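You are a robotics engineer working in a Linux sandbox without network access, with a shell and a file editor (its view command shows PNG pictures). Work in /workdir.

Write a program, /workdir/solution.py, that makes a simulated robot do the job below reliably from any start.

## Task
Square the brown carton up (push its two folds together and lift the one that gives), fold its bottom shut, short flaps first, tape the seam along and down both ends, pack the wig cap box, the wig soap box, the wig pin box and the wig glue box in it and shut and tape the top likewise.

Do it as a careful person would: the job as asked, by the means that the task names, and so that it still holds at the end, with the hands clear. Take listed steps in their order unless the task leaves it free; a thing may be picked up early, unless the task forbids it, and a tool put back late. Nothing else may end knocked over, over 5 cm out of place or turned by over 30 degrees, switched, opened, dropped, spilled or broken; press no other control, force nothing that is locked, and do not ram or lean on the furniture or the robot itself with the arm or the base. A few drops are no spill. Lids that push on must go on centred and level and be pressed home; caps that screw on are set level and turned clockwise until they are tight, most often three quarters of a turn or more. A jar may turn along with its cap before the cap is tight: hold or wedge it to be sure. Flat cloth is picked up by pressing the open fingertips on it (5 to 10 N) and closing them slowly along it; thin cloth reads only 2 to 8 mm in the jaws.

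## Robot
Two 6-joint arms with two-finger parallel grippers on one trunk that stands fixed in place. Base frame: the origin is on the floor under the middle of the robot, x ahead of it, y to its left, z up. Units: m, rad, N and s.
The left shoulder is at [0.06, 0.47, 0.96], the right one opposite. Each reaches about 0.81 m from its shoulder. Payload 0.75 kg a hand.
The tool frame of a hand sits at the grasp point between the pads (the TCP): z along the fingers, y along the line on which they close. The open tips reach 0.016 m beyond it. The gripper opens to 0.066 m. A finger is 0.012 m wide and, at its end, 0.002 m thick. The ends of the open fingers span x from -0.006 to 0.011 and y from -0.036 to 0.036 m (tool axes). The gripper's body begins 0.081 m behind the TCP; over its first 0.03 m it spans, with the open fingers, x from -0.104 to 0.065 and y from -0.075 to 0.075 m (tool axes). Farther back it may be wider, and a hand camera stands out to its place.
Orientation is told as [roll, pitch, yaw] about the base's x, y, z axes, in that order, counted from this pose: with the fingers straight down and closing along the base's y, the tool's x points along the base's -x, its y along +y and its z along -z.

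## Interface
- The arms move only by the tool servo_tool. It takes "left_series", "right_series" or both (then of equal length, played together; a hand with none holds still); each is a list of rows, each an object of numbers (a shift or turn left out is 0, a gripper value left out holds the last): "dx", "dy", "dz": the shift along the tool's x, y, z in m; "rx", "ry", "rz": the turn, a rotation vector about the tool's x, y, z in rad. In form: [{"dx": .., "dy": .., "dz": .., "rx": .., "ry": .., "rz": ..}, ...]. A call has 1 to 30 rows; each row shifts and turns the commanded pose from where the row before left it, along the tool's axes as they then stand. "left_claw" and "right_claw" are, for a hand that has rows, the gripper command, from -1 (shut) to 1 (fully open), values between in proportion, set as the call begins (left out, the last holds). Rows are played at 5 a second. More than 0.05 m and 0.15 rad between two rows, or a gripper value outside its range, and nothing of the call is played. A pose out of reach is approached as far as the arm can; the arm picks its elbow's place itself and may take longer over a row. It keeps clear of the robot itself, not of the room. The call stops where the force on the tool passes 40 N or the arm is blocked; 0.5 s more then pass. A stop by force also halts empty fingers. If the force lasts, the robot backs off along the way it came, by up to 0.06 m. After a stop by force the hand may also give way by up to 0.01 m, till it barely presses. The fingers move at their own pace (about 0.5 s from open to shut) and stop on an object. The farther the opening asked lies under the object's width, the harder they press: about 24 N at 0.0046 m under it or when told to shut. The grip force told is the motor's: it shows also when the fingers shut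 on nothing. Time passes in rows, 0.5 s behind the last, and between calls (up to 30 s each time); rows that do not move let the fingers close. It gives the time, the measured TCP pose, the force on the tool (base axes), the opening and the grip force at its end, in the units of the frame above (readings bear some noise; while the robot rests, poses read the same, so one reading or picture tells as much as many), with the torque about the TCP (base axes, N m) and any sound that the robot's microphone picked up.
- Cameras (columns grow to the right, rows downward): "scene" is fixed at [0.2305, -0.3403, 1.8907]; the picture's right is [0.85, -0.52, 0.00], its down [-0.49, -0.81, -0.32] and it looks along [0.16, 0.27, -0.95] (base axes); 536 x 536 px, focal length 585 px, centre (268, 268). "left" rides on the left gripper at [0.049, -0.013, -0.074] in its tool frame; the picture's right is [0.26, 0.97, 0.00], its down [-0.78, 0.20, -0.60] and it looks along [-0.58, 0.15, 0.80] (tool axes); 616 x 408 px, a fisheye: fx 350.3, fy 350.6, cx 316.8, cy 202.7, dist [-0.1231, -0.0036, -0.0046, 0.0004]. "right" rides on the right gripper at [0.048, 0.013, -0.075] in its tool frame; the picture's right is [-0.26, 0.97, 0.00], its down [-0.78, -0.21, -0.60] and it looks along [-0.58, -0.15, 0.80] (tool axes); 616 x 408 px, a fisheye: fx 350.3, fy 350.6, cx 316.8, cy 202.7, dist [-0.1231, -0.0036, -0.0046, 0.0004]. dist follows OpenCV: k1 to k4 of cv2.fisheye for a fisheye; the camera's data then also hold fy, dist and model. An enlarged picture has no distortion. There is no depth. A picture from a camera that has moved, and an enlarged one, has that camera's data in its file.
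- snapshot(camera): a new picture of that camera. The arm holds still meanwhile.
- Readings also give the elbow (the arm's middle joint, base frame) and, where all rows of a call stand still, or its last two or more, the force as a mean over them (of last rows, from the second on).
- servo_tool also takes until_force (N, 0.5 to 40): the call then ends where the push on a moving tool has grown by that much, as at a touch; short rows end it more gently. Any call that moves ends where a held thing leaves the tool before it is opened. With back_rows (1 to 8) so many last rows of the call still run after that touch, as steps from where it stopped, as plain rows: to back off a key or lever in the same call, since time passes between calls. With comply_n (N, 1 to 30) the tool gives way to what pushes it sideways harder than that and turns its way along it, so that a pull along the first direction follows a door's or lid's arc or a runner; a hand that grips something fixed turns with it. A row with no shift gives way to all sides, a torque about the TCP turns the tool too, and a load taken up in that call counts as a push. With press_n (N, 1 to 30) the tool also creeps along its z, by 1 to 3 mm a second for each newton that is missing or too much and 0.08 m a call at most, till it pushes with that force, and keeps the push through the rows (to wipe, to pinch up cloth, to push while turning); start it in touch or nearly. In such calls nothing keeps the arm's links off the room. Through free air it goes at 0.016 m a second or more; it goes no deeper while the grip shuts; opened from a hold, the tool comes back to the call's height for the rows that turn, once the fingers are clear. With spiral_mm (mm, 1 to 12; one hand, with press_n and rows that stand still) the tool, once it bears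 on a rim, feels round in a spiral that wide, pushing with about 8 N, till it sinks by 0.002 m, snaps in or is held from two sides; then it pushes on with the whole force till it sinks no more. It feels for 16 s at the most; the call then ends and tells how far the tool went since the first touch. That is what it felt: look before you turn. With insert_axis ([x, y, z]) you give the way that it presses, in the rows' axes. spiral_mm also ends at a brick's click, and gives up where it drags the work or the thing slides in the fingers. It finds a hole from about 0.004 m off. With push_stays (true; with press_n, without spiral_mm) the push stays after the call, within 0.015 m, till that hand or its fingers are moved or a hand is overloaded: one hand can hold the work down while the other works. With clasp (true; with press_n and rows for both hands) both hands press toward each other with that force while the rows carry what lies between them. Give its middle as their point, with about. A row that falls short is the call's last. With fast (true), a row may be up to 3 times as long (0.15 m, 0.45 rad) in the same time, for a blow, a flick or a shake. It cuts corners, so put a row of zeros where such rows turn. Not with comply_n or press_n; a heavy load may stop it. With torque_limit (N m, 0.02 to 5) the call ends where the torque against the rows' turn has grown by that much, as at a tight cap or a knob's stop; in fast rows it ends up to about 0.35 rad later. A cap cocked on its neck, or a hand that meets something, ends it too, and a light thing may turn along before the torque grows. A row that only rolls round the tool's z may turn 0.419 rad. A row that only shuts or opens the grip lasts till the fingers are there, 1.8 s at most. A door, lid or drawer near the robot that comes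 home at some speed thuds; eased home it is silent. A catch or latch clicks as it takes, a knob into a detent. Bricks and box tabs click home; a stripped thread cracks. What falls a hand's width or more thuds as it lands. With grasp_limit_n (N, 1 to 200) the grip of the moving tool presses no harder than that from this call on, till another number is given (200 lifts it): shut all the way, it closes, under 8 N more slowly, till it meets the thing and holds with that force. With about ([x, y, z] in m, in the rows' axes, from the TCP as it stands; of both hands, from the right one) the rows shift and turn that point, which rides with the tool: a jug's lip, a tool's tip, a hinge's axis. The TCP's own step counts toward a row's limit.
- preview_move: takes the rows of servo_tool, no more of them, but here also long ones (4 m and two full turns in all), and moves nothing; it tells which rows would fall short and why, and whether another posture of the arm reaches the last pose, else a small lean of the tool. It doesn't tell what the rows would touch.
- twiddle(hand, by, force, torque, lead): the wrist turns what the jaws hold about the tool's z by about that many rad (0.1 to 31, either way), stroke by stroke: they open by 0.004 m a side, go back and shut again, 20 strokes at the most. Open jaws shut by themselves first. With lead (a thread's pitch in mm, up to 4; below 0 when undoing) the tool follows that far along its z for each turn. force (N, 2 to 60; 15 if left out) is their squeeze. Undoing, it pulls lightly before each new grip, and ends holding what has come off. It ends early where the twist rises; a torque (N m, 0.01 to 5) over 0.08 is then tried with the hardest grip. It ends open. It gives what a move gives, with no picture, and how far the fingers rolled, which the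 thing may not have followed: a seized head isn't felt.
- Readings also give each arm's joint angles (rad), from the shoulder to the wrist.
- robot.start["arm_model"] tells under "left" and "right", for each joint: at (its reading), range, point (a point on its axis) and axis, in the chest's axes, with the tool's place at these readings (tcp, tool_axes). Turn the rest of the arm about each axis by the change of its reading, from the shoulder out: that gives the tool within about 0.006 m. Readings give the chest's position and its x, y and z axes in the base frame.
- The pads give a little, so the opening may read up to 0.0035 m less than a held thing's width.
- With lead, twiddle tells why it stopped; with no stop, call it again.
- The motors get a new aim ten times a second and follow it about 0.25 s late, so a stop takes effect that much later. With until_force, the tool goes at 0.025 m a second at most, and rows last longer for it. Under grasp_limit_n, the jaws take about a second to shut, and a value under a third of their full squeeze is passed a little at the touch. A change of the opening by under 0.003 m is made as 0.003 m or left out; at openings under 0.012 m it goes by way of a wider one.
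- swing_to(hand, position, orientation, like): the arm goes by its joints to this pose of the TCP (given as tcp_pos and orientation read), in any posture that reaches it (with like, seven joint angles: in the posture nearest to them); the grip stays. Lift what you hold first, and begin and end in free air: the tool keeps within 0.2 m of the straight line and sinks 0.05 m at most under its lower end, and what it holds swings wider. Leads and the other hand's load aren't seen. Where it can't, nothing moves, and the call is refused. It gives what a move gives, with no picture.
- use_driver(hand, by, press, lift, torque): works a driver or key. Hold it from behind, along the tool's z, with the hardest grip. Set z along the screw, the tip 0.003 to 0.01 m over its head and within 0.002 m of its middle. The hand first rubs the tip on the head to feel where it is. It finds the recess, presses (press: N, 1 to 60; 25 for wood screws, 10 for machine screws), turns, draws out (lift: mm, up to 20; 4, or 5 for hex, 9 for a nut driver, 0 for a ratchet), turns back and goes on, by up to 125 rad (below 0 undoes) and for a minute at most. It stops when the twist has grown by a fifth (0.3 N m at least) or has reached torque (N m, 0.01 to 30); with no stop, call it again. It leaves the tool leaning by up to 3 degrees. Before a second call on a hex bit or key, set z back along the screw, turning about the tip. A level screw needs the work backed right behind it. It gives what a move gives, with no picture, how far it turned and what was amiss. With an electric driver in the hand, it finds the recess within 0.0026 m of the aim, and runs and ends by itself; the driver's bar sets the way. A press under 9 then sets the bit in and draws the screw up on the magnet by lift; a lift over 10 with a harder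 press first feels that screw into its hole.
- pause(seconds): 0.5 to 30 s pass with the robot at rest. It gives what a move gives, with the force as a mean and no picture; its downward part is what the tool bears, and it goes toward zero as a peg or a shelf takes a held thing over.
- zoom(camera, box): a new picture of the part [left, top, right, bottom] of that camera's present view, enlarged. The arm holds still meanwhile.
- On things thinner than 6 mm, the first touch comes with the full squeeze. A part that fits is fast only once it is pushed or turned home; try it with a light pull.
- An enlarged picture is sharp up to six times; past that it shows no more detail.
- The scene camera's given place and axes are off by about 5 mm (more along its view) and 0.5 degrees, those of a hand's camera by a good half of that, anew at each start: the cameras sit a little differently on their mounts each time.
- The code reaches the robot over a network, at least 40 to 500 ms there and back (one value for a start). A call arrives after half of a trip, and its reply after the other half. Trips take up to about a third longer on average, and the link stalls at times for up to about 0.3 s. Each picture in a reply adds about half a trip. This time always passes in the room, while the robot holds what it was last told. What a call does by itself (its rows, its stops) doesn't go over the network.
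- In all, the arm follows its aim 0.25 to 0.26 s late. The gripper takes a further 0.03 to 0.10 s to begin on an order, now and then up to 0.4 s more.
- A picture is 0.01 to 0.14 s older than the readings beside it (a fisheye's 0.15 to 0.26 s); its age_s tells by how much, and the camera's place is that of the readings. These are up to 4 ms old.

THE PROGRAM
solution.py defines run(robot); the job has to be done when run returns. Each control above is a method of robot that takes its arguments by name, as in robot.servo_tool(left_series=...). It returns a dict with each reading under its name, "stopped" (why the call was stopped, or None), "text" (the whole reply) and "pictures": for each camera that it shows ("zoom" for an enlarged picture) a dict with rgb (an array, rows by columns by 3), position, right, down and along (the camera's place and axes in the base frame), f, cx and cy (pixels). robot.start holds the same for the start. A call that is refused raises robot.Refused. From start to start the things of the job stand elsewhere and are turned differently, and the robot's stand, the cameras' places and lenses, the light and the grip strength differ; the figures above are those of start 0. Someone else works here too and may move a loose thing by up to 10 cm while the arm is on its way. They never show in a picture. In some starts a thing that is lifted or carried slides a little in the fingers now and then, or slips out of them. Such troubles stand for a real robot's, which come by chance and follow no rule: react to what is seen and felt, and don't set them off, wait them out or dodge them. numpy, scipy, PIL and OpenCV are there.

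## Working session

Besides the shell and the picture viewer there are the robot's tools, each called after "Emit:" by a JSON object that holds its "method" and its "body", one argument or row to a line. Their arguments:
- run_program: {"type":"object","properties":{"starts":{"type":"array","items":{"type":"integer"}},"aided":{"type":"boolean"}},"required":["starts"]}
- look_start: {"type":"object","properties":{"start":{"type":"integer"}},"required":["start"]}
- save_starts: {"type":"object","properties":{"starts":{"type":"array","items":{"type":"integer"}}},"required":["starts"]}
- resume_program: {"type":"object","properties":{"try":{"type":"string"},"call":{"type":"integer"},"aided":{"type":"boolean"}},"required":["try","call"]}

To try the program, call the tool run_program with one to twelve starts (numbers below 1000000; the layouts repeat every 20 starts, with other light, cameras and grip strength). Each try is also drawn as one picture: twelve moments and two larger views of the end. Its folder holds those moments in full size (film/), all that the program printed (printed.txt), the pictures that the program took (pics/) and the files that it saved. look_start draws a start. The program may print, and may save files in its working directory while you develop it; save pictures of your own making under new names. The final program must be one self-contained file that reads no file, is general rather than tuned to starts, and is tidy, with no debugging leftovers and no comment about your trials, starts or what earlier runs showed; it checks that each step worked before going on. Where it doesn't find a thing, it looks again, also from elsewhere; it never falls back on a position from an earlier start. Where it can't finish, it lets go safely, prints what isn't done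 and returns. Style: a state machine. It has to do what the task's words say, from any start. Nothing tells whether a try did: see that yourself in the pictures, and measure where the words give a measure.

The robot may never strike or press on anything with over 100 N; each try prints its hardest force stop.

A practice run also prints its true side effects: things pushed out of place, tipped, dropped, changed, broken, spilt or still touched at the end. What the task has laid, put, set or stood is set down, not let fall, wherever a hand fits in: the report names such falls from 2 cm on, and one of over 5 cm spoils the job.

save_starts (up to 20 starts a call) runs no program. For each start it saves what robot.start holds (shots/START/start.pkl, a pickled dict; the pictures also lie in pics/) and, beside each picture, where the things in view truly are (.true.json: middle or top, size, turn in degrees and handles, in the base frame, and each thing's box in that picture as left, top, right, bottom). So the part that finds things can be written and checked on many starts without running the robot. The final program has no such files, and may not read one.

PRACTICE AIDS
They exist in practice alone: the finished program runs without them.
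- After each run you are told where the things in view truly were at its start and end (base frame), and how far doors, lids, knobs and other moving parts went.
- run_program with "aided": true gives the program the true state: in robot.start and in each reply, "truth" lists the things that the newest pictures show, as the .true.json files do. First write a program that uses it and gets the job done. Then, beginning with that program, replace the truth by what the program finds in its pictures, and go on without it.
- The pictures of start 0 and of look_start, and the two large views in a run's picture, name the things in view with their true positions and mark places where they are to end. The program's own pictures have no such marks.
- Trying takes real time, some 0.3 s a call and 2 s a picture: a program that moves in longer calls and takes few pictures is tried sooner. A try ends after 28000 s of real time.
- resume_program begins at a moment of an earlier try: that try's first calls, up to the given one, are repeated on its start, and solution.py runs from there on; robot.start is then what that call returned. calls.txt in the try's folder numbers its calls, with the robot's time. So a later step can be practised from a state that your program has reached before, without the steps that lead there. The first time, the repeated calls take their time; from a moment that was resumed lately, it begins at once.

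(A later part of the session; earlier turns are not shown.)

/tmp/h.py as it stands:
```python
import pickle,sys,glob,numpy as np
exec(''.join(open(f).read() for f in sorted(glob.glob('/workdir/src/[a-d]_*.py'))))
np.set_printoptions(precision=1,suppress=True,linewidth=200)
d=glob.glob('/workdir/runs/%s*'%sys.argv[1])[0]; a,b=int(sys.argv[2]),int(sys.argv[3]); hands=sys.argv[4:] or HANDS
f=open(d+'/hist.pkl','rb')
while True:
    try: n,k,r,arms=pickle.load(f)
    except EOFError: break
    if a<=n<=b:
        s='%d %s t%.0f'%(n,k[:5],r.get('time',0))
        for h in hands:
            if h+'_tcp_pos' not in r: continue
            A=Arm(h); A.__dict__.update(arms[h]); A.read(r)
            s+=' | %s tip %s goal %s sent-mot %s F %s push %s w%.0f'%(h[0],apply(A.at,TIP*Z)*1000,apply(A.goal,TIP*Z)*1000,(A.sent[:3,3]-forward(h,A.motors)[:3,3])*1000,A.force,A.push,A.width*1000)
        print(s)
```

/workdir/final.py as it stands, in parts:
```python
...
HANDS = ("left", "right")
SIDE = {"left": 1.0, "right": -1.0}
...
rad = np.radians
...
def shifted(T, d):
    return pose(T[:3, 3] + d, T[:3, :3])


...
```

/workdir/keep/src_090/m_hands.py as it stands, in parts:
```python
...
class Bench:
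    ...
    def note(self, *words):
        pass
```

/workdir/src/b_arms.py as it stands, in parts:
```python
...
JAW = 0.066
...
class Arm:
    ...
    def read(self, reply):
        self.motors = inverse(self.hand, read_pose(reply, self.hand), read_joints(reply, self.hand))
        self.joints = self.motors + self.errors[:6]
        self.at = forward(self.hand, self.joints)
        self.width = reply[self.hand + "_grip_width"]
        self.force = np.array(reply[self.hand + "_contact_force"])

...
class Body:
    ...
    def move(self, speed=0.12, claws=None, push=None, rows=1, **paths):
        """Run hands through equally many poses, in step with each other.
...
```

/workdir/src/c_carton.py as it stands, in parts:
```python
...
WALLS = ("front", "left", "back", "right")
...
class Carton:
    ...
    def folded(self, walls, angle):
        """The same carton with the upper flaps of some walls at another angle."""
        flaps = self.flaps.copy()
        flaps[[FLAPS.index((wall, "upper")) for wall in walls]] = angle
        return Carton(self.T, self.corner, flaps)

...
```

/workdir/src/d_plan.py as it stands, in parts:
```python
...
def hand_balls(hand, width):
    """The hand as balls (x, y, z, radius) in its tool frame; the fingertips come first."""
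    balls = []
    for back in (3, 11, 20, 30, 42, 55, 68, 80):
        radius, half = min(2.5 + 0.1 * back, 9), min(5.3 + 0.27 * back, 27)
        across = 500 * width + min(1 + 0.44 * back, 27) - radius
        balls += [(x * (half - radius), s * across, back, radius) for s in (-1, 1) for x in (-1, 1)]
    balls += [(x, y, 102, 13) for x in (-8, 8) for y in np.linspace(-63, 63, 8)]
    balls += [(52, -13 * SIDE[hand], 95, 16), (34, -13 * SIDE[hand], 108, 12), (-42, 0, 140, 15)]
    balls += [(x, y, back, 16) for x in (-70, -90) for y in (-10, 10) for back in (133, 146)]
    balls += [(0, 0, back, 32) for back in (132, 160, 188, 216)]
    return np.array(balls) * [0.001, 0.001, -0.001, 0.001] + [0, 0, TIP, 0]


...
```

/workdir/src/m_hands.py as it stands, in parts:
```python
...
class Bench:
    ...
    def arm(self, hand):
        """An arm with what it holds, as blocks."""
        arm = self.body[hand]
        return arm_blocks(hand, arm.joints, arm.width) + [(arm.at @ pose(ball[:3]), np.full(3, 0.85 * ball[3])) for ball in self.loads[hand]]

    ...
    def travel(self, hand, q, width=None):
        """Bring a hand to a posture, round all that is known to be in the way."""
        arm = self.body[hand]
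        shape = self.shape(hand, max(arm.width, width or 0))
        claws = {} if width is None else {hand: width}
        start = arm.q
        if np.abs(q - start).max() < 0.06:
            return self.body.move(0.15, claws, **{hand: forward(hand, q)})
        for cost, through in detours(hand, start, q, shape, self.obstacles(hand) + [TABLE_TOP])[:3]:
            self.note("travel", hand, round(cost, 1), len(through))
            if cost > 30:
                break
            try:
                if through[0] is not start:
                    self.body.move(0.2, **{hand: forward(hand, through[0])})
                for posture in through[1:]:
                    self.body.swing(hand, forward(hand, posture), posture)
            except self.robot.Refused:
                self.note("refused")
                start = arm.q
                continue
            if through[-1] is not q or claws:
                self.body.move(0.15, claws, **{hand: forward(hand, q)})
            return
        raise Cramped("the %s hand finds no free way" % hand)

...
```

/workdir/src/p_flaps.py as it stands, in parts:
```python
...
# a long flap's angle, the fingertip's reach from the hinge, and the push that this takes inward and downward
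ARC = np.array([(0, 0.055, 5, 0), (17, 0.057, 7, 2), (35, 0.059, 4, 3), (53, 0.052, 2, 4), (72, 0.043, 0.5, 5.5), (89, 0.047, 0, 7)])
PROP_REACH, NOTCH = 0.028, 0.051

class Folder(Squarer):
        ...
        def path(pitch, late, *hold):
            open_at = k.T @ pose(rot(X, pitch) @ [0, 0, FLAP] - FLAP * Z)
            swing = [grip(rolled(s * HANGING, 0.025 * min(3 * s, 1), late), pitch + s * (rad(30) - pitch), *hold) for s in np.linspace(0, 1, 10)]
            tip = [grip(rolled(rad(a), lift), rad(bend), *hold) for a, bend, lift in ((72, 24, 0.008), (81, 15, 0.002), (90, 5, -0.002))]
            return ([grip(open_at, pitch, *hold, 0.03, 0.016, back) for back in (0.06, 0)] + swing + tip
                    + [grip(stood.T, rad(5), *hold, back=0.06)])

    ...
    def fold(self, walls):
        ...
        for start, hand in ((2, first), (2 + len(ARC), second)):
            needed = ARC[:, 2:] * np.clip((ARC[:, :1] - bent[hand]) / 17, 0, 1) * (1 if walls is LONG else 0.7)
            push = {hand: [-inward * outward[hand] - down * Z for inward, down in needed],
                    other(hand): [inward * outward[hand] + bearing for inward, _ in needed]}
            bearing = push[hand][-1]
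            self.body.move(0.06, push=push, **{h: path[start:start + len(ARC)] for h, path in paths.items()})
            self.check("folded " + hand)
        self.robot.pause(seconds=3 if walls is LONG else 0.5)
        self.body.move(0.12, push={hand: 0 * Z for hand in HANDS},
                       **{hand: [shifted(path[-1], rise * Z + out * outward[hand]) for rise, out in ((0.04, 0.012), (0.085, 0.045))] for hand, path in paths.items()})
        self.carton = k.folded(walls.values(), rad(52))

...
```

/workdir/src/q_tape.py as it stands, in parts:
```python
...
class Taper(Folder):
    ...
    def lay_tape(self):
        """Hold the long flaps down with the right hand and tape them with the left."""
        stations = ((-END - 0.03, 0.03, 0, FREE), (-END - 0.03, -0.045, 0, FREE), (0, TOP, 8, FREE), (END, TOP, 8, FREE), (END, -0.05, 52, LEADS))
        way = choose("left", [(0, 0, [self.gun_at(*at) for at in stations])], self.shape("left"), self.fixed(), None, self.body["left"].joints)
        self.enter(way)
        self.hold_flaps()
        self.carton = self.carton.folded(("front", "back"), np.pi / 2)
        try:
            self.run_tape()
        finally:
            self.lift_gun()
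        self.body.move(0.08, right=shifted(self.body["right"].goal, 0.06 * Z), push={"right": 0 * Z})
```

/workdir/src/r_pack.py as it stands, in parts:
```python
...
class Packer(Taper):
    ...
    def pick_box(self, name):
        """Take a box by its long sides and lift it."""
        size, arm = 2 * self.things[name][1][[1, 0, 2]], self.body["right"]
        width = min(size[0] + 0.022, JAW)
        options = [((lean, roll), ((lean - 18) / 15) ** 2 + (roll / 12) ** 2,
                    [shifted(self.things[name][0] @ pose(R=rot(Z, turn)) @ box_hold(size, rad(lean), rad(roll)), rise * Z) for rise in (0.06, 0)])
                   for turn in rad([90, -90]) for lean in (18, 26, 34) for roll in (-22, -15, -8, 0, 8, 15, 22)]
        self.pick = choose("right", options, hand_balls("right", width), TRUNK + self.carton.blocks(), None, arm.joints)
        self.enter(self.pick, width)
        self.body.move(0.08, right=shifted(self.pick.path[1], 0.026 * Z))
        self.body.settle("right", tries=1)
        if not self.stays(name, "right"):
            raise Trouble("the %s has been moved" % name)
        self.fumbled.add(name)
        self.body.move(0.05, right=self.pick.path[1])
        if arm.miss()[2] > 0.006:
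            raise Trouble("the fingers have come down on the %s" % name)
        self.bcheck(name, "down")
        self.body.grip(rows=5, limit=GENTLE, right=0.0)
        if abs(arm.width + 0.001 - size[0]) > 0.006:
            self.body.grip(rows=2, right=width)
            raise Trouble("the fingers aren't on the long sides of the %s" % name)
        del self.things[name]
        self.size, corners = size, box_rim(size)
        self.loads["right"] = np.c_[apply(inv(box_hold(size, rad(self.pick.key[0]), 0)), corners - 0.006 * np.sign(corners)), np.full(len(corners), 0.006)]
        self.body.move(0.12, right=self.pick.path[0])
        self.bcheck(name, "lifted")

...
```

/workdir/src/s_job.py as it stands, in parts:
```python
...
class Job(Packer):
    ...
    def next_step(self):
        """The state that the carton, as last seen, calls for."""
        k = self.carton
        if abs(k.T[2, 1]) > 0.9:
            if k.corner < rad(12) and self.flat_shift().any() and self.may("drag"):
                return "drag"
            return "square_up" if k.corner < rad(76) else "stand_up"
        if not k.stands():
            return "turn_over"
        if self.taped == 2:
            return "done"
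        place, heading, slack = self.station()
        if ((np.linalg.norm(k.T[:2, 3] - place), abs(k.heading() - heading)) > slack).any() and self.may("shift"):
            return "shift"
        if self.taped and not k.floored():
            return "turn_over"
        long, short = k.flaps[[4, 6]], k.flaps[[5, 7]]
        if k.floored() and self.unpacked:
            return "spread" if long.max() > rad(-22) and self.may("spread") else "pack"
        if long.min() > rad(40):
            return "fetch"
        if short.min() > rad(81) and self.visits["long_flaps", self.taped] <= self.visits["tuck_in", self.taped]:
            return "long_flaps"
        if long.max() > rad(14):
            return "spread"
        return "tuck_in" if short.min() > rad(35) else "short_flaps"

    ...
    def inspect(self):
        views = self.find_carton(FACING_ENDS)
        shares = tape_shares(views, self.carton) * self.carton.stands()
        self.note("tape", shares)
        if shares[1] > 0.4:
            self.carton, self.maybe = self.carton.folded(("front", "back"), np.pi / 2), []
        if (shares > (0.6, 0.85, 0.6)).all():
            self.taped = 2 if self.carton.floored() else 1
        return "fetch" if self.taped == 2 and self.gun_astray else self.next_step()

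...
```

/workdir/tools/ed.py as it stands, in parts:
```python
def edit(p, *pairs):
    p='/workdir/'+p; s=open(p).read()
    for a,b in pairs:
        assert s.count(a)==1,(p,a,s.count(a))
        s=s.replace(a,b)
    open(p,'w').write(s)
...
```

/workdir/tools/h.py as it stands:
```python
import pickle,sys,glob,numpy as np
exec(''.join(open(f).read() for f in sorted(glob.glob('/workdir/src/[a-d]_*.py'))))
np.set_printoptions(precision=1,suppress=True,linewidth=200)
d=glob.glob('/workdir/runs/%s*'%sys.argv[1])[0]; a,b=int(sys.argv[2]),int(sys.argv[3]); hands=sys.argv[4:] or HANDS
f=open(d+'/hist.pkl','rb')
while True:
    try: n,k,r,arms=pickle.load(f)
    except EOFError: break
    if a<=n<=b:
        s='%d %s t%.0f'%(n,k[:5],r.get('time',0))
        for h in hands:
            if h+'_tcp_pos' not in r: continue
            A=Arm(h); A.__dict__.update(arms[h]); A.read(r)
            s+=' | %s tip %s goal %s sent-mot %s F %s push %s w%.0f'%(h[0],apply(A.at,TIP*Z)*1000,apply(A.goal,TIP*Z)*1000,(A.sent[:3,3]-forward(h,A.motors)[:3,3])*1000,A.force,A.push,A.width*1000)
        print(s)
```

```bash
cd /workdir; cat src/g_colours.py | head -30; sed -n 1,60p /tmp/t4.py 2>/dev/null | head -30; python3 tools/h.py 096_start6 356 361 right; python3 tools/h.py 096_start6 379 383 right
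```

```text
# ---------------------------------------------------------------- finding things by their colours

GUN = "red tape gun"
BOXES = {"wig cap box": (0.1, 0.052, 0.034), "wig soap box": (0.085, 0.055, 0.032),
         "wig pin box": (0.075, 0.045, 0.028), "wig glue box": (0.09, 0.036, 0.03)}
TRAY_FLOOR = TABLE + 0.004
HALVES = {GUN: np.array([0.1535, 0.0625, 0.029]), **{name: np.array(size) / 2 for name, size in BOXES.items()}}
HANDLE = np.concatenate([SIGNS * half for half in ((60, 7, 13), (57, 10, 13), (57, 7, 16))]) / 1000 + [-0.0935, -0.0175, 0]
HUB = np.array([(37 + 37 * np.cos(a), 9 + 37 * np.sin(a), 27) for a in np.arange(20) * np.pi / 10]) / 1000


def over(value, softness=0.05):
    return np.clip(value / softness + 0.5, 0, 1)


class Colours:
    """How far each pixel of a view shows wood or card, the robot, tape, or the colour that marks one of the things."""

    def __init__(self, view):
        self.view, self.free = view, view.free().astype(np.float32)
        raw = blur(view.rgb.astype(np.float32), 0.7)
        red, green, blue = (np.log(raw * view.gains + 6) - np.log(WOOD + 6)).transpose(2, 0, 1)
        red = np.where(raw[..., 0] > 245, np.maximum(red, green), red)
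        r, b = red - green, blue - green
        lit = over(raw.max(2) - 30, 15) * self.free
        self.marks = {name: lit * mark for name, mark in zip([GUN, *BOXES], (
            over(r - 0.25) * over(b + 0.15) * over(0.75 * r - b),
            over(r - 0.08) * over(b - 0.18) * over(b - 0.75 * r) * over(r + 0.28 - b),
exec(open('/workdir/tools/off.py').read())
def hist(r):
    f=open('/workdir/runs/%s/hist.pkl'%r,'rb'); H={}
    while True:
        try: x=pickle.load(f); H[x[0]]=x
        except EOFError: return H
if __name__=='__main__':
  H=hist('096_start10')
  for n,c,az in ((500,(389,104),32),(501,(389,104),32),(549,(389,102),31),(567,(381,111),28)):
    x=H[n]; k=Carton(pose(np.r_[c,792]/1000,rot(Z,rad(az))))
    for h in HANDS:
        a=x[3][h]; T=forward(h,inverse(h,read_pose(x[2],h),read_joints(x[2],h))+a['errors'][:6]); w=x[2][h+'_grip_width']
        tips=apply(inv(k.T),apply(T,[(0,s*w/2,TIP) for s in (-1,1)]))*1000-[0,0,50.5]
        print(n,h,'tips',tips.round().tolist(),'F',(k.T[:3,:3].T@x[2][h+'_contact_force']).round(),'w',w)
    print('   ',[(t['name'][13:],t.get('now'),t.get('centre'),t.get('tilt')) for t in x[2]['truth'] if 'top flap' in t['name'] or 'wig' in t['name'] or t['name']=='brown carton'])
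356 pause t713 | r tip [ 222.  -105.4  790. ] goal [ 222.6 -105.   790. ] sent-mot [-0.3  0.9  0. ] F [2.9 1.4 5.7] push [0. 0. 0.] w66
357 snaps t0
358 servo t714 | r tip [ 222.5 -103.3  768.7] goal [ 222.6 -105.   764. ] sent-mot [ 2.7  2.6 -2.4] F [ -8.3 -13.2  15.9] push [0. 0. 0.] w65
359 servo t717 | r tip [ 222.8 -103.4  764.5] goal [ 222.6 -105.   764. ] sent-mot [2.4 2.6 1.8] F [-7.5 -6.9  6.1] push [0. 0. 0.] w57
360 servo t718 | r tip [ 221.8 -103.9  763.5] goal [ 222.6 -105.   764. ] sent-mot [3.3 3.1 2.8] F [-8.3 -7.8  5.5] push [0. 0. 0.] w66
361 servo t719 | r tip [ 221.8 -104.2  763.3] goal [ 221.8 -103.9  763.5] sent-mot [3.  4.  8.3] F [-0.5 -1.9 -1.2] push [0. 0. 0.] w66
379 pause t745 | r tip [ 220.8 -103.8  789.7] goal [ 222.1 -104.   790. ] sent-mot [0.3 0.3 0.3] F [1.5 1.3 5.4] push [0. 0. 0.] w66
380 snaps t0
381 servo t747 | r tip [ 221.  -104.3  763.8] goal [ 222.1 -104.   764. ] sent-mot [3.7 4.4 2.5] F [-7.  -8.3  8. ] push [0. 0. 0.] w66
382 servo t750 | r tip [ 221.9 -102.8  763.6] goal [ 222.1 -104.   764. ] sent-mot [2.8 3.  2.7] F [-6.6 -4.8  6.5] push [0. 0. 0.] w58
383 servo t751 | r tip [ 222.2 -102.5  763.6] goal [ 222.1 -104.   764. ] sent-mot [2.5 2.7 2.7] F [-7.2 -6.5  6. ] push [0. 0. 0.] w66
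```

```bash
cd /workdir; cat exp/dev.py | head -90; cat tools/h.py
```

```text
# ---- DEV
import pickle, time, base64, zlib
np.set_printoptions(precision=4, suppress=True, linewidth=200)
LOG = open('log.txt', 'w')
BODY = []
def log(*a):
    print(*a, file=LOG); LOG.flush()
KNOWN = ('time', 'tcp_pos', 'orientation', 'contact_force', 'mean force', 'wrist_torque', 'grip_width', 'grip_force', 'joint angles', '_elbow', "z of", 'chest position', 'chest axes', 'taken', 'stops so far')
class Spy:
    def __init__(self, robot, n=0):
        self.r = robot; self.start = robot.start; self.n = n; self.Refused = robot.Refused
        self.truth = {}; self.hist = []; self.t = 0; self.see(robot.start); self.shots = []
    def see(self, r):
        self.t = r.get('time', self.t)
        self.fresh = {t['name'].replace('brown carton ', ''): t for t in r.get('truth', [])}
        self.truth.update(self.fresh)
    def __getattr__(self, k):
        f = getattr(self.r, k)
        def g(**kw):
            r = f(**kw); self.n += 1; self.see(r)
            extra = [l for l in r['text'].split('\n') if not l.split(':')[0].endswith(KNOWN) and 'of its own' not in l]
            if extra: log('  .. call', self.n, k, extra)
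            arms = {h: dict(BODY[0][h].__dict__) for h in HANDS} if BODY else None
            with open('hist.pkl', 'ab') as o: pickle.dump((self.n, k, {a: b for a, b in r.items() if a not in ('pictures',)}, arms), o)
            return r
        return g
def flaps(robot):
    return ' '.join('%s=%.4g' % (''.join(w[0] for w in k.split()), v['now']) for k, v in sorted(robot.fresh.items()) if 'now' in v and not (k in ('back wall', 'right wall') and 'left wall' in robot.fresh) and (abs(v['now']) > 0.6))
def thing(robot, k):
    t = robot.truth.get(k)
    return None if t is None else '%s%s y%s t%s' % ('' if k in robot.fresh else 'OLD', t.get('centre', t.get('top')), t.get('yaw'), t.get('tilt'))
def status(b, tag=''):
    r = b.robot
    I = lambda v: ','.join('%d' % round(x) for x in v)
    log('[%d t%.0f] %s' % (r.n, r.t, tag), ' '.join('%s %s m %s F %s w%.0f' % (h[0].upper(), I(b[h].at[:3, 3] * 1000), I(b[h].miss() * 1000), I(b[h].force), b[h].width * 1000) for h in HANDS if b[h].goal is not None), '|', flaps(r), thing(r, 'brown carton') or '')
def shot(b, name, at=None, size=0.25, cam='scene'):
    from PIL import Image, ImageDraw
    r = b.robot
    if at is None:
        p = r.snapshot(camera=cam)['pictures'][cam]
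    else:
        c = SCENE; d = np.array(at) - c['position']; z = d @ c['along']
        u, v = c['cx'] + c['f'] * (d @ c['right']) / z, c['cy'] + c['f'] * (d @ c['down']) / z; h = min(size * c['f'] / z, 267)
        u, v = np.clip(u, h, 536 - h), np.clip(v, h, 536 - h)
        p = r.zoom(camera='scene', box=[int(u - h), int(v - h), int(u + h), int(v + h)])['pictures']['zoom']
    Image.fromarray(p['rgb']).save('s%03d_%s.png' % (r.n, name))
    return p
def checkpoint(b, name, extra=None):
    pickle.dump(dict(n=b.robot.n, arms={h: b[h].__dict__ for h in HANDS}, scene={k: v for k, v in SCENE.items() if k != 'rgb'}, extra=extra, truth=b.robot.truth), open('ck_%s.pkl' % name, 'wb'))
    log('== checkpoint', name, b.robot.n)
def begin(robot):
    global SCENE
    if CK is None:
        b = Body(Spy(robot)); SCENE = robot.start['pictures']['scene']; BODY.append(b); return b, None
    ck = pickle.loads(zlib.decompress(base64.b64decode(CK)))
    b = Body.__new__(Body); b.robot = Spy(robot, ck['n']); b.arms = {h: Arm(h) for h in HANDS}
    for h in HANDS: b[h].__dict__.update(ck['arms'][h])
    SCENE = ck['scene']; b.robot.truth = {**ck['truth'], **b.robot.truth}
    BODY.append(b)
    return b, ck['extra']
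def gun_truth(robot, hint=None):
    t = robot.truth['red tape gun']; c = np.array(t['centre']); d = np.array(t['handles'][0]) - c
    if hint is None: return pose(c, rot(Z, rad(t['yaw'])))
    def f(v):
        R = rot(v) @ hint
        return np.r_[(R @ [-0.0935, -0.0175, 0] - d) / 0.001, (np.degrees(np.arccos(np.clip(R[2, 2], -1, 1))) - t['tilt']) / 0.5, (R[:, 1] - hint[:, 1]) * 3]
    return pose(c, rot(least_squares(f, np.zeros(3)).x) @ hint)
def gstat(b, tag, hand='left', quiet=False):
    t = b.robot.truth['red tape gun']; A = b[hand].at; d = unit(np.array(t['centre']) - t['handles'][0]); y = A[:3, 1]
    x = unit(d - y * (d @ y)); G = gun_truth(b.robot, np.column_stack([x, y, np.cross(x, y)])); T = inv(A) @ G
    gx, gy = T[:3, 0], T[:3, 1]
    if not quiet: status(b, tag)
    log('     gun%s tcp-in-gun %s pivot %.0f play %.1f twist %.1f roller %s foot %.3f grip %.0f' % ('' if 'red tape gun' in b.robot.fresh else ' OLD', (inv(T)[:3, 3] * 1000).round(), np.degrees(np.arctan2(gx[2], -gx[0])), np.degrees(np.arcsin(gx[1])), np.degrees(np.arcsin(T[1, 2])), (apply(G, [0.1415, -0.0505, 0.003]) * 1000).round(), t['foot_top_z'][0], b.reply[hand + '_grip_force']))
    return G
HOLD = pose([-0.106, -0.0175, -0.006], np.column_stack([-Z, Y, X]))
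def gun_at(p, beta, t, n=Z):
    c, s = np.cos(rad(beta)), np.sin(rad(beta)); x, y = -(c * t + s * n), c * n - s * t
    R = np.column_stack([x, y, np.cross(x, y)])
    return pose(p - R @ ROLLER, R) @ HOLD
LIKE = np.array([0, 0, 1.5, 0, 1.5, 0])
LAST = [None]
def carton_truth(robot, guess=None):
    F = robot.fresh; flaps = np.zeros(8); corner = None
    SIM = dict(lower='bottom', upper='top')
    for i, (w, e) in enumerate(FLAPS):
        t = robot.truth.get('%s %s flap' % (w, SIM[e]))
        if t: flaps[i] = rad(t['now'])
    for src in (robot.truth, F):
import pickle,sys,glob,numpy as np
exec(''.join(open(f).read() for f in sorted(glob.glob('/workdir/src/[a-d]_*.py'))))
np.set_printoptions(precision=1,suppress=True,linewidth=200)
d=glob.glob('/workdir/runs/%s*'%sys.argv[1])[0]; a,b=int(sys.argv[2]),int(sys.argv[3]); hands=sys.argv[4:] or HANDS
f=open(d+'/hist.pkl','rb')
while True:
    try: n,k,r,arms=pickle.load(f)
    except EOFError: break
    if a<=n<=b:
        s='%d %s t%.0f'%(n,k[:5],r.get('time',0))
        for h in hands:
            if h+'_tcp_pos' not in r: continue
            A=Arm(h); A.__dict__.update(arms[h]); A.read(r)
            s+=' | %s tip %s goal %s sent-mot %s F %s push %s w%.0f'%(h[0],apply(A.at,TIP*Z)*1000,apply(A.goal,TIP*Z)*1000,(A.sent[:3,3]-forward(h,A.motors)[:3,3])*1000,A.force,A.push,A.width*1000)
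        print(s)
```

```bash
cd /workdir; for r in 096_start1 096_start10 096_start12 096_start0 095_start2 093_start13; do F=1 C=1 P=1 python3 tools/sl.py $r | grep -E -A4 "right \((18|26|34), -?(8|15|22)\) cost [0-9.]+ gap [0-9]+ graze inf travel" | grep -E "right \(|down|lifted" | cut -c1-150; echo; done
```

```text
  right (18, -15) cost 2.0 gap 26 graze inf travel right 1.4 2 
  [330] down L m -1,1,1 w66 R m 0,0,0 w66 |  in carton -188,-241,-34 in tool 8,1,16 yaw -90.0 tilt 0 
  [332] lifted L m -1,1,1 w66 R m 0,0,-1 w55 |  in carton -186,-241,27 in tool 8,0,15 yaw -90.0 tilt 0 
  right (14, 8) cost 1.4 gap 10 graze inf travel right 1.9 3 
  right (18, 8) cost 3.0 gap 7 graze inf travel right 1.0 3 

  right (26, -8) cost 2.4 gap 14 graze inf travel right 1.4 2 
  [328] down L m -2,1,0 w66 R m 1,-2,0 w66 |  in carton -157,-171,-31 in tool 11,2,14 yaw -96.0 tilt 0 **TROUBLE a move was stopped: stopped in row 3 
  right (0, 180) cost 0.5 gap 97 graze inf travel right 1.0 3 
  right (26, -15) cost 3.2 gap 13 graze inf travel right 1.4 2 
  [350] down L m 2,0,1 w66 R m -1,0,-1 w66 |  in carton -159,-170,-31 in tool 11,-2,12 yaw -98.0 tilt 0 
  [352] lifted L m 1,0,1 w66 R m -1,0,-1 w56 |  in carton -161,-169,29 in tool 11,-1,12 yaw -98.0 tilt 1 
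  right (14, 8) cost 2.2 gap 13 graze inf travel right 2.0 2 
  right (26, -8) cost 1.2 gap 19 graze inf travel right 0.8 2 
  [375] down L m 1,0,2 w66 R m -1,-2,-1 w66 |  in carton -72,-182,-32 in tool 9,0,13 yaw -95.0 tilt 0 
  [377] lifted L m 1,0,2 w66 R m 0,-2,-2 w57 |  in carton -71,-183,27 in tool 10,0,12 yaw -95.0 tilt 0 
  right (14, 8) cost 2.5 gap 10 graze inf travel right 1.9 3 
  right (18, 8) cost 3.0 gap 7 graze inf travel right 1.9 3 

  right (26, -8) cost 1.8 gap 23 graze inf travel right 1.2 2 
  [314] down L m 0,1,0 w66 R m -1,1,0 w66 |  in carton -94,-178,-31 in tool 10,4,15 yaw -109.0 tilt 0 
  [316] lifted L m 0,1,0 w66 R m -2,0,-2 w53 |  in carton -94,-178,29 in tool 9,4,14 yaw -109.0 tilt 1 
  right (14, 8) cost 2.1 gap 13 graze inf travel right 2.0 2 

  right (18, 8) cost 0.8 gap 63 graze inf travel right 0.6 2 
  [409] down L m -2,1,2 w66 R m -1,-1,-1 w66 |  in carton 149,-251,-34 in tool 8,4,12 yaw -76.0 tilt 0 
  [411] lifted L m -2,1,2 w66 R m 0,-2,0 w46 |  in carton 150,-252,30 in tool 7,4,9 yaw -76.0 tilt 1 
  right (18, 0) cost 3.0 gap 7 graze inf travel right 1.0 3 
  right (18, 15) cost 3.5 gap 72 graze inf travel right 0.9 2 
  [434] down L m -2,1,2 w66 R m 0,-1,-2 w58 |  in carton 220,-241,-33 in tool 7,4,12 yaw -75.0 tilt 0 
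  [436] lifted L m -2,1,3 w66 R m 2,-1,1 w36 |  in carton 220,-241,34 in tool 5,4,8 yaw -73.0 tilt 7 
  right (22, 0) cost 0.5 gap 16 graze inf travel right 1.0 3 

  right (18, 8) cost 1.7 gap 76 graze inf travel right 0.6 2 
  [424] down L m -2,1,3 w66 R m -1,-1,-3 w57 |  in carton 203,-333,-33 in tool 12,-6,11 yaw -73.0 tilt 0 
  [426] lifted L m -2,1,3 w66 R m 1,-1,1 w36 |  in carton 202,-335,33 in tool 12,-3,8 yaw -72.0 tilt 1 
  right (22, 0) cost 0.5 gap 16 graze inf travel right 1.0 3 

  right (18, -8) cost 1.5 gap 20 graze inf travel right 1.5 2 
  [314] down L m 0,1,0 w66 R m 0,0,-1 w66 |  in carton -111,-225,-31 in tool 8,-1,15 yaw -107.0 tilt 0 
  [316] lifted L m 0,1,1 w66 R m 2,1,-2 w53 |  in carton -109,-221,29 in tool 7,0,15 yaw -107.0 tilt 1 
  right (14, 8) cost 1.3 gap 10 graze inf travel right 2.0 2 
  right (18, -8) cost 0.8 gap 47 graze inf travel right 0.7 2 
  [338] down L m 0,1,2 w66 R m 0,-1,0 w65 |  in carton -26,-235,-32 in tool 6,0,16 yaw -105.0 tilt 0 
  [340] lifted L m 0,1,2 w66 R m -1,-2,1 w56 |  in carton -26,-235,31 in tool 5,0,14 yaw -105.0 tilt 0 
  right (10, 8) cost 3.2 gap 8 graze inf travel right 1.0 3 
  right (18, 8) cost 6.0 gap 4 graze inf travel right 1.6 2 
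  right (0, 280) cost 0.1 gap 166 graze inf travel right 1.3 2 {376,4,792 az-7 co90 -44,-4,-33,1 q0.08 !TRUE 377,2,792 az-7 co87 -80,0,-37,-1} 
```

```bash
cd /workdir; grep -n -B3 -A6 "refused" runs/096_start9/log.txt | cut -c1-200 | head -50; cat runs/096_start9/calls.txt | tail -30 | cut -c1-250
```

```text
145-    travel right 0.5 2
146-    right (1, 140) cost 1.0 gap 133 graze inf [0.52 0.61 1.14 1.84 1.09 1.96] [0.52 0.61 1.14 1.84 1.09 1.96]
147-    travel right 0.5 2
148:    refused
149-    TROUBLE the right hand finds no free way
150-STATE retreat [214 t419]
151-STATE put_back [217 t424]
152-    left 0 cost 0.0 gap 248 graze inf [-0.63  0.08  1.2  -0.22  1.16  0.32] [-0.63  0.08  1.2  -0.22  1.16  0.32]
153-    travel left 0.5 2
154-    right (0, 0) cost 0.1 gap 119 graze inf [0.62 0.36 1.05 1.13 1.24 0.12] [0.62 0.36 1.05 1.13 1.24 0.12]
155-    travel right 0.5 2
156-    right (1, 140) cost 1.0 gap 132 graze inf [0.52 0.62 1.12 1.84 1.08 1.96] [0.52 0.62 1.12 1.84 1.08 1.96]
157-    travel right 0.5 2
158:    refused
159-    TROUBLE the right hand finds no free way
160-STATE retreat [222 t428]
161-STATE put_back [225 t433]
162-    left 0 cost 0.0 gap 248 graze inf [-0.63  0.08  1.2  -0.22  1.16  0.32] [-0.63  0.08  1.2  -0.22  1.16  0.32]
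163-    travel left 0.5 2
164-    right (0, 0) cost 0.1 gap 119 graze inf [0.62 0.36 1.05 1.13 1.24 0.12] [0.62 0.36 1.05 1.13 1.24 0.12]
165-    travel right 0.5 2
166-    right (1, 140) cost 1.0 gap 133 graze inf [0.52 0.62 1.12 1.84 1.08 1.96] [0.52 0.62 1.12 1.84 1.08 1.96]
167-    travel right 0.5 2
168:    refused
169-    TROUBLE the right hand finds no free way
170-STATE retreat [230 t438]
171-STATE put_back [233 t443]
172-    left 0 cost 0.0 gap 248 graze inf [-0.63  0.08  1.2  -0.22  1.16  0.32] [-0.63  0.08  1.2  -0.22  1.16  0.32]
173-    travel left 0.5 2
174-    right (0, 0) cost 0.1 gap 119 graze inf [0.62 0.36 1.05 1.13 1.24 0.12] [0.62 0.36 1.05 1.13 1.24 0.12]
175-    travel right 0.5 2
176-    right (1, 140) cost 1.0 gap 133 graze inf [0.52 0.62 1.12 1.83 1.08 1.97] [0.52 0.62 1.12 1.83 1.08 1.97]
177-    travel right 0.5 2
178:    refused
179-    TROUBLE the right hand finds no free way
180-STATE retreat [238 t447]
181-STATE put_back [241 t452]
182-    left 0 cost 0.0 gap 248 graze inf [-0.63  0.08  1.2  -0.22  1.16  0.32] [-0.63  0.08  1.2  -0.22  1.16  0.32]
183-    travel left 0.5 2
184-    right (0, 0) cost 0.1 gap 119 graze inf [0.62 0.36 1.06 1.13 1.24 0.12] [0.62 0.36 1.06 1.13 1.24 0.12]
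185-    travel right 0.5 2
186-    right (1, 140) cost 1.0 gap 132 graze inf [0.52 0.62 1.13 1.84 1.08 1.96] [0.52 0.62 1.13 1.84 1.08 1.96]
187-    travel right 0.5 2
188:    refused
189-    TROUBLE the right hand finds no free way
190-STATE retreat [246 t456]
191-STATE put_back [249 t461]
192-    left 0 cost 0.0 gap 248 graze inf [-0.63  0.08  1.2  -0.22  1.16  0.32] [-0.63  0.08  1.2  -0.22  1.16  0.32]
193-    travel left 0.5 2
194-    right (0, 0) cost 0.1 gap 119 graze inf [0.62 0.36 1.06 1.13 1.23 0.12] [0.62 0.36 1.06 1.13 1.23 0.12]
259 473.4 s servo_tool
260 474.9 s servo_tool
261 476.4 s swing_to
262 477.6 s swing_to
263 478.5 s servo_tool
264 479.7 s pause
265 479.9 s snapshot
266 482.6 s swing_to
267 483.5 s servo_tool
268 484.7 s pause
269 484.9 s snapshot
270 487.1 s swing_to
271 488.6 s swing_to
272 490.3 s servo_tool
273 491.6 s servo_tool
274 494.1 s servo_tool
275 495.8 s servo_tool
276 497.8 s servo_tool
277 499.2 s servo_tool
278 502.1 s servo_tool
279 503.4 s servo_tool
280 504.9 s servo_tool
281 506.7 s swing_to
282 508.1 s servo_tool
283 509.3 s pause
284 509.5 s snapshot
285 511.5 s swing_to
286 512.4 s servo_tool
287 514.6 s swing_to
288 515.5 s servo_tool
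```

```bash
cd /workdir; for s in 9 3 0 6 1 5 10 12; do echo "== $s"; S=1 python3 tools/sl.py 096_start$s | grep -A1 -E "^(long_flaps|tuck_in)" | grep -E "\{|^(long|tuck)" | cut -c1-260; done
```

```text
== 9
tuck_in@115 
look@122 {387,112,866 az37 co91 -2,92,0,89 q0.11} 
long_flaps@131 
look@140 {387,114,866 az37 co91 48,92,58,89 q0.11} 
== 3
tuck_in@131 
look@139 {379,129,866 az35 co93 0,91,-3,78 q0.12} 
tuck_in@147 
look@155 {379,132,866 az33 co94 -3,91,0,92 q0.12} 
long_flaps@164 **TROUBLE a move was stopped: stopped in row 8 (left hand): force at 40 N (the ** 
tuck_in@197 
look@205 {384,129,866 az39 co91 1,96,14,79 q0.12} **GIVE UP tuck_in a move was stopped: stopped in row 8 (left hand): force at 40** **END tuck_in taped 0 ['wig cap box', 'wig soap box', 'wig pin box', 'wig glue box'] t532**
== 0
tuck_in@125 
look@133 {385,110,866 az35 co94 -1,91,-2,77 q0.12} 
tuck_in@142 
look@150 {385,110,866 az35 co94 0,92,-2,78 q0.12} 
tuck_in@159 
look@166 {385,110,866 az35 co92 1,93,-1,92 q0.12} 
long_flaps@175 
look@184 {385,110,866 az36 co92 50,93,53,92 q0.11} 
tuck_in@499 
look@507 {392,105,792 az34 co88 -34,81,-34,87 q0.11} 
long_flaps@514 
look@523 {387,108,792 az33 co88 47,81,55,87 q0.11 !TRUE 386,105,792 az33 co88 51,89,52,89} 
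== 6
tuck_in@160 
look@167 {392,103,866 az36 co92 -8,94,-3,88 q0.12} 
long_flaps@175 
look@184 {393,105,866 az36 co92 49,94,55,88 q0.12} 
== 1
tuck_in@129 
look@136 {391,104,866 az36 co93 -1,93,-1,85 q0.11} 
long_flaps@144 
look@153 {392,106,866 az36 co93 51,93,55,85 q0.12} 
tuck_in@455 
look@463 {390,105,795 az33 co92 -35,91,-33,86 q0.08 !TRUE 390,104,792 az32 co88 -35,85,-30,84} 
long_flaps@470 
look@479 {387,105,795 az32 co92 40,91,54,86 q0.09 !TRUE 387,107,792 az32 co89 51,88,50,88} 
long_flaps@486 
look@495 {387,105,795 az32 co92 39,91,57,86 q0.10 !TRUE 387,107,792 az32 co89 53,88,53,88} 
== 5
tuck_in@128 
look@136 {390,105,866 az36 co92 -1,81,-2,83 q0.12} 
long_flaps@144 **TROUBLE a move was stopped: stopped in row 10 (right hand): force at 40 N (th** 
tuck_in@178 
look@186 {387,108,866 az39 co90 3,89,5,90 q0.12} 
long_flaps@195 **TROUBLE a move was stopped: stopped in row 4 (right hand): the held thing left the tool; the commanded pose is** 
== 10
tuck_in@127 
look@134 {390,105,866 az35 co93 -10,96,0,97 q0.10} 
long_flaps@142 
look@151 {390,107,866 az34 co93 50,96,55,97 q0.09 !TRUE 389,102,866 az35 co93 52,91,53,90} 
tuck_in@480 
look@488 {391,108,792 az32 co87 -32,93,-34,92 q0.10} 
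long_flaps@495 **TROUBLE a move was stopped: stopped in row 8 (left hand): force at 40 N (the ** 
tuck_in@528 
look@536 {387,105,792 az29 co87 -36,94,-37,90 q0.10} 
long_flaps@543 **TROUBLE a move was stopped: stopped in row 8 (left hand): force at 42 N (the ** 
long_flaps@561 **TROUBLE a move was stopped: stopped in row 8 (left hand): force at 42 N (the ** 
tuck_in@594 
look@602 {387,110,792 az26 co87 -39,91,-32,91 q0.10} 
long_flaps@625 **TROUBLE a move was stopped: stopped in row 8 (left hand): force at 44 N (the ** 
== 12
tuck_in@112 
look@120 {389,106,866 az36 co93 2,97,0,97 q0.09} 
long_flaps@129 
look@138 {390,107,866 az36 co93 51,97,55,97 q0.10 !TRUE 385,108,866 az36 co93 51,93,53,90} 
tuck_in@451 
look@459 {381,106,792 az31 co91 -34,86,-35,90 q0.09} 
long_flaps@466 
look@475 {375,107,792 az28 co91 52,86,56,90 q0.09} 
```

```bash
cd /workdir; cat src/f_edges.py
```

```text
# ---------------------------------------------------------------- fitting outlines to the edges in pictures

DIRECTIONS = 12
COARSE, MIDDLING, FINE = 4.5, 2.2, 1.0


class Edges:
    """How much more clearly than its neighbourhood each pixel of a view lies on an edge, by direction and coarseness."""

    def __init__(self, view):
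        self.view = view
        picture = blur(np.log(view.rgb.astype(np.float32) + 15), 0.8)
        across, down = (cv2.Sobel(picture, -1, *order, scale=0.125) for order in ((1, 0), (0, 1)))
        free = view.free() > 0
        u, v = np.mgrid[-9:10, -9:10][::-1]
        self.maps = {size: [] for size in (COARSE, MIDDLING, FINE)}
        for angle in np.arange(DIRECTIONS) * np.pi / DIRECTIONS:
            c, s = float(np.cos(angle)), float(np.sin(angle))
            stroke = np.exp(-((u * c + v * s) / 4.0) ** 2 / 2 - ((v * c - u * s) / 0.5) ** 2 / 2).astype(np.float32)
            slope = cv2.filter2D(down * c - across * s, -1, stroke / stroke.sum())
            sharp = np.sqrt(((slope - 0.8 * blur(slope, 2.5)) ** 2).mean(2))
            clear = sharp ** 2 / (sharp ** 2 + 0.012 ** 2) * free
            for size, maps in self.maps.items():
                maps.append((blur(clear, 0.7 * size) - blur(clear, 3 * size) / np.maximum(blur(free.astype(np.float32), 3 * size), 0.2)) * free)
        self.maps = {size: np.pad(np.array(maps), ((0, 0), (1, 1), (1, 1))) for size, maps in self.maps.items()}

    def support(self, points, steps, size, shifts):
        """The length in pixels of some short pieces of outline, and how much of it lies on edges for each shift.

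        Pieces that cover each other count once.
        """
        middle, ahead = self.view.pixels(np.array([points, points + steps / 2])).astype(np.float32)
        length, way = 2 * np.linalg.norm(ahead - middle, axis=1), unit(ahead - middle).astype(np.float32)
        normal = way[:, ::-1] * np.float32([-1, 1])
        along, aside = (np.abs(axis @ middle.T - (axis * middle).sum(1, keepdims=True)) for axis in (way, normal))
        shared = np.clip((length + length[:, None]) / 2 - along, 0, np.minimum(length, length[:, None]))
        covered = (shared * np.clip(1.3 - aside / (2.5 * size), 0, 1) * (np.abs(way @ way.T) > 0.96)).sum(1)
        length = length ** 2 / (covered + 1e-6)
        maps = self.maps[size]
        at = np.clip(self.view.pixels(points + shifts[:, None]) + 1, 0, np.array(maps.shape[:0:-1]) - 1)
        at[..., 1] += np.round(np.arctan2(way[:, 1], way[:, 0]) / np.pi * DIRECTIONS) % DIRECTIONS * maps.shape[1]
        return length.sum(), read_out(maps.reshape(-1, maps.shape[2]), at) @ length


def rims(blocks, eye, step=0.016):
    """The edges of flat blocks that face an eye, in short pieces: their middles, and the vectors along them."""
    points, steps = [], []
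    for T, half in blocks:
        local = (eye - T[:3, 3]) @ T[:3, :3]
        face = np.sign(local[2]) * half[2] * T[:3, 2]
        for along, aside in ((0, 1), (1, 0)):
            count = int(2 * half[along] / step) + 1
            run = np.outer((2 * np.arange(count) + 1) / count - 1, half[along] * T[:3, along]) + T[:3, 3]
            side = np.sign(local[aside]) * half[aside] * T[:3, aside]
            lines = [face + side, face - side] + [side - face] * bool(abs(local[aside]) > half[aside])
            points += [run + line for line in lines]
            steps.append(np.tile(2 * half[along] / count * T[:3, along], (len(lines) * count, 1)))
    return np.concatenate(points), np.concatenate(steps)


def in_sight(points, eye, blocks):
    """Which points no flat block hides from an eye."""
    frames, halves = np.array([inv(T) for T, _ in blocks]), np.array([half for _, half in blocks])
    near = np.einsum("mij,nj->nmi", frames[:, :3, :3], points) + frames[:, :3, 3]
    way = np.einsum("mij,nj->nmi", frames[:, :3, :3], unit(eye - points))
    far = -near[..., 2] / (way[..., 2] + 1e-9)
    within = (np.abs(near + far[..., None] * way)[..., :2] < halves[:, :2] + 0.0012).all(-1)
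    return ~(within & (far > 0.0005)).any(1)


def outline_support(edges, blocks, size, shifts=np.zeros((1, 3))):
    """The length in sight of the blocks' outlines in some views, and how much of it lies on edges for each shift."""
    total, found = 0.0, np.zeros(len(shifts))
    for picture in edges:
        points, steps = rims(blocks, picture.view.T[:3, 3])
        seen = in_sight(points, picture.view.T[:3, 3], blocks)
        length, support = picture.support(points[seen], steps[seen], size, shifts)
        total, found = total + length, found + support
    return total, found


def climb(score, values, steps, rounds=3):
    """The values near the given ones that score best, found by trying steps that get smaller."""
    values, best = np.array(values, float), score(values)
    for scale in 0.5 ** np.arange(rounds):
        for _ in range(6):
            before = best
            for step in np.diag(steps * scale)[np.flatnonzero(steps)]:
                for trial in (values + step, values - step):
                    gained = score(trial)
                    if gained > best:
                        values, best = trial, gained
                        break
            if best == before:
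                break
    return values, best


def grid(reach, step):
    run = np.arange(-round(reach / step), round(reach / step) + 1) * step
    return np.array([(x, y, 0) for x in run for y in run])


def fit_carton(edges, guess, reach, turn):
    """The carton that fits some views best and rests on the table as a guess does, with its score."""
    def made(values):
        x, y, heading, corner = values[:4]
        return Carton(guess.T, corner, np.r_[guess.flaps[:4], values[4:]]).on_table(rot(Z, heading) @ guess.T[:3, :3], (x, y))

    def score(size):
        def scored(values):
            length, support = outline_support(edges, made(values).faces(), size)
            return support[0] - 0.03 * length - 20 * np.abs(values - start)[3:].sum()
        return scored

    start = np.r_[guess.T[:2, 3], 0, guess.corner, guess.flaps[4:]]
    shifts, tops = grid(reach, 0.005), []
    for heading in np.linspace(-turn, turn, 2 * round(turn / rad(3)) + 1):
        values = start + heading * np.eye(8)[2]
        support = outline_support(edges, made(values).faces(), COARSE, shifts)[1]
        tops.append((support.max(), values + np.r_[shifts[support.argmax(), :2], np.zeros(6)]))
    steps = np.r_[0.003, 0.003, rad(2), rad(2) * (guess.corner > rad(5) and not guess.floored()), np.zeros(4)]
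    values = max(tops, key=lambda top: top[0])[1]
    skews = np.outer((-5, 0, 5) if steps[3] else (0,), steps * np.eye(8)[3])
    values = max((climb(score(MIDDLING), values + skew, steps, 1) for skew in skews), key=lambda fit: fit[1])[0]
    for flap, most in ((4, 90), (6, 90), (5, 114), (7, 114)):
        if guess.stands() and not guess.shut() and (most == 90 or values[[4, 6]].min() < rad(35)):
            angles = np.outer(rad(np.arange(most, -55, -4)) - values[flap], np.eye(8)[flap])
            values, steps[flap] = max(values + angles, key=score(MIDDLING)), rad(3)
    if values[[4, 6]].min() > rad(66):
        values[[4, 6]], steps[4:] = np.pi / 2, 0
    values, best = climb(score(FINE), climb(score(MIDDLING), values, steps, 1)[0], 0.6 * steps, 2)
    return made(values), best


def clearness(edges, carton):
    """How clearly a carton's outline shows in some views."""
    length, support = outline_support(edges, carton.faces(), FINE)
    return support[0] / (length + 100)
```

```bash
cd /workdir; cp -r src keep/src_096; cat > /tmp/e1.py <<'EOF'
exec(open('/workdir/tools/ed.py').read())
edit('src/d_plan.py',
 ("(34, -13 * SIDE[hand], 108, 12), (-42, 0, 140, 15)]", "(34, -13 * SIDE[hand], 108, 12), (-42, 0, 140, 15), (-26, -15, 113, 12), (-26, 15, 113, 12)]"))
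edit('src/p_flaps.py',
 ("(35, 0.059, 4, 3), (53, 0.052, 2, 4), (72, 0.043, 0.5, 5.5), (89, 0.047, 0, 7)])", "(35, 0.055, 4, 3), (53, 0.044, 2.5, 4.5), (72, 0.038, 0.5, 6), (89, 0.046, 0, 7)])"),
 ("PROP_REACH, NOTCH = 0.028, 0.051", "PROP_REACH, NOTCH = 0.028, 0.0505"),
 ("self.body.move(0.12, push={hand: 0 * Z for hand in HANDS},\n                       **{hand: [shifted(path[-1], rise",
  "self.body.move(0.12, {hand: JAW for hand in HANDS}, {hand: 0 * Z for hand in HANDS},\n                       **{hand: [shifted(path[-1], rise"))
edit('src/r_pack.py',
 ("if abs(arm.width + 0.001 - size[0]) > 0.006:", "if not size[0] - 0.007 < arm.width < size[0] / np.cos(rad(self.pick.key[1])) + 0.006:"))
edit('src/s_job.py',
 ("if long.min() > rad(40):", "if long.min() > rad(33):"),
 ('self.carton, self.maybe = self.carton.folded(("front", "back"), np.pi / 2), []', 'self.carton, self.maybe = self.carton.folded(WALLS, np.pi / 2), []'))
edit('src/q_tape.py',
 ('self.carton = self.carton.folded(("front", "back"), np.pi / 2)', 'self.carton = self.carton.folded(WALLS, np.pi / 2)'))
edit('src/m_hands.py',
 ('except self.robot.Refused:\n                self.note("refused")', 'except self.robot.Refused as error:\n                self.note("refused", error)'))
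EOF
python3 /tmp/e1.py; cat tools/ed.py; S=1 P=1 C=1 python3 tools/sl.py 096_start1 486 560 | cut -c1-200
```

```text
def edit(p, *pairs):
    p='/workdir/'+p; s=open(p).read()
    for a,b in pairs:
        assert s.count(a)==1,(p,a,s.count(a))
        s=s.replace(a,b)
    open(p,'w').write(s)
def cut(p, a, b, new):
    """replace from a up to (not including) b; b None = end"""
    p='/workdir/'+p; s=open(p).read(); assert s.count(a)==1,(p,a,s.count(a))
    i=s.index(a); j=len(s) if b is None else s.index(b,i+1)
    open(p,'w').write(s[:i]+new+s[j:])
===== 096_start1 
long_flaps@486 
  right ((0.06), (0.62), (-0.24), -1) cost 0.3 gap 53 graze 8 travel right 0.5 2 
  left ((0.05), (0.48), (0.24), 1) cost 0.4 gap 48 graze 16 travel left 0.5 2 
  [491] at L m 0,1,-1 w58 R m 0,-1,-2 w63 | true 387,107,792 az32 co89 fl 51,88,50,88 
  [492] folded left L m -3,3,-8 w58 R m 0,0,-1 w63 | true 387,107,792 az32 co89 fl 51,90,90,90 
  [493] folded right L m -2,2,-9 w58 R m -1,-3,-7 w64 | true 387,107,792 az32 co89 fl 90,90,90,90 
look@495 
  left (0, 260) cost 0.3 gap 139 graze inf travel left 0.5 2 
  right (0, 0) cost 0.1 gap 197 graze inf travel right 0.5 2 {387,105,795 az32 co92 39,91,57,86 q0.10 !TRUE 387,107,792 az32 co89 53,88,53,88} 
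spread@502 
  right (25, -30, 270) cost 1.2 gap 47 graze inf travel right 0.5 2 
  left (25, 0, 90) cost 17.5 gap -9 graze inf travel left 1.7 2 
  [507] inside L m -1,4,7 w0 R m 1,-1,-1 w0 | true 387,107,792 az32 co89 fl 54,88,56,88 
  [508] spread L m -2,2,6 w0 R m 0,-1,-3 w0 | true 311,226,792 az26 co89 fl 53,88,71,89 
look@509 
  left (0, 80) cost 0.3 gap 162 graze inf travel left 0.5 2 
  right (0, 220) cost 0.3 gap 150 graze inf travel right 1.3 2 {310,226,795 az26 co92 55,91,62,86 q0.07 !TRUE 309,228,792 az26 co89 53,88,53,88} 
shift@517 
  left (50, 60, 0) cost 0.6 gap 21 graze 17 travel left 1.4 2 
  right (50, 80, 0) cost 8.6 gap 2 graze 18 travel right 2.0 2 
  [522] clasped L m -1,-3,0 w60 R m 2,0,2 w60 | true 309,228,792 az26 co89 fl 53,88,53,88 
  [523] slid L m 0,0,-1 w60 R m -2,2,1 w60 | true 381,116,792 az35 co89 fl 53,88,53,88 
look@524 
  left (0, 140) cost 0.2 gap 169 graze inf travel left 1.4 2 
  right (0, 40) cost 0.5 gap 180 graze inf travel right 1.4 2 {381,115,795 az36 co92 40,91,57,86 q0.08 !TRUE 382,115,792 az35 co89 52,88,53,88} 
spread@533 
  right (25, -30, 270) cost 1.4 gap 47 graze inf travel right 0.5 2 
  left (25, 0, 90) cost 18.7 gap -10 graze inf travel left 1.7 2 
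  [538] inside L m -3,7,10 w0 R m 2,-1,0 w0 | true 379,117,792 az34 co89 fl 54,88,55,88 
  [539] spread L m -5,5,8 w0 R m 0,-1,-2 w0 | true 293,233,792 az-1 co89 fl 53,88,71,89 
look@540 
  left (0, 340) cost 0.3 gap 159 graze inf travel left 0.5 2 
  right (0, 220) cost 0.3 gap 154 graze inf travel right 1.3 2 {296,234,795 az-2 co92 56,91,53,86 q0.11} 
shift@548 
  left (50, 60, 180) cost 0.6 gap 34 graze 16 travel left 1.4 2 
  right (50, 80, 0) cost 82.2 gap -43 graze 14 travel right 2.0 2 
  [553] clasped L m 10,18,0 w60 R m -13,-32,27 w60 | true 291,237,792 az-2 co89 fl 53,88,53,88 
  [554] slid L m 12,18,1 w60 R m -17,-31,23 w60 | true 305,197,792 az-20 co89 fl 53,88,53,88 
look@555 
  left (0, 240) cost 0.2 gap 108 graze inf travel left 1.4 2 
  right (0, 40) cost 0.5 gap 180 graze inf travel right 1.4 2 {309,194,795 az-20 co92 56,91,53,86 q0.09}
```

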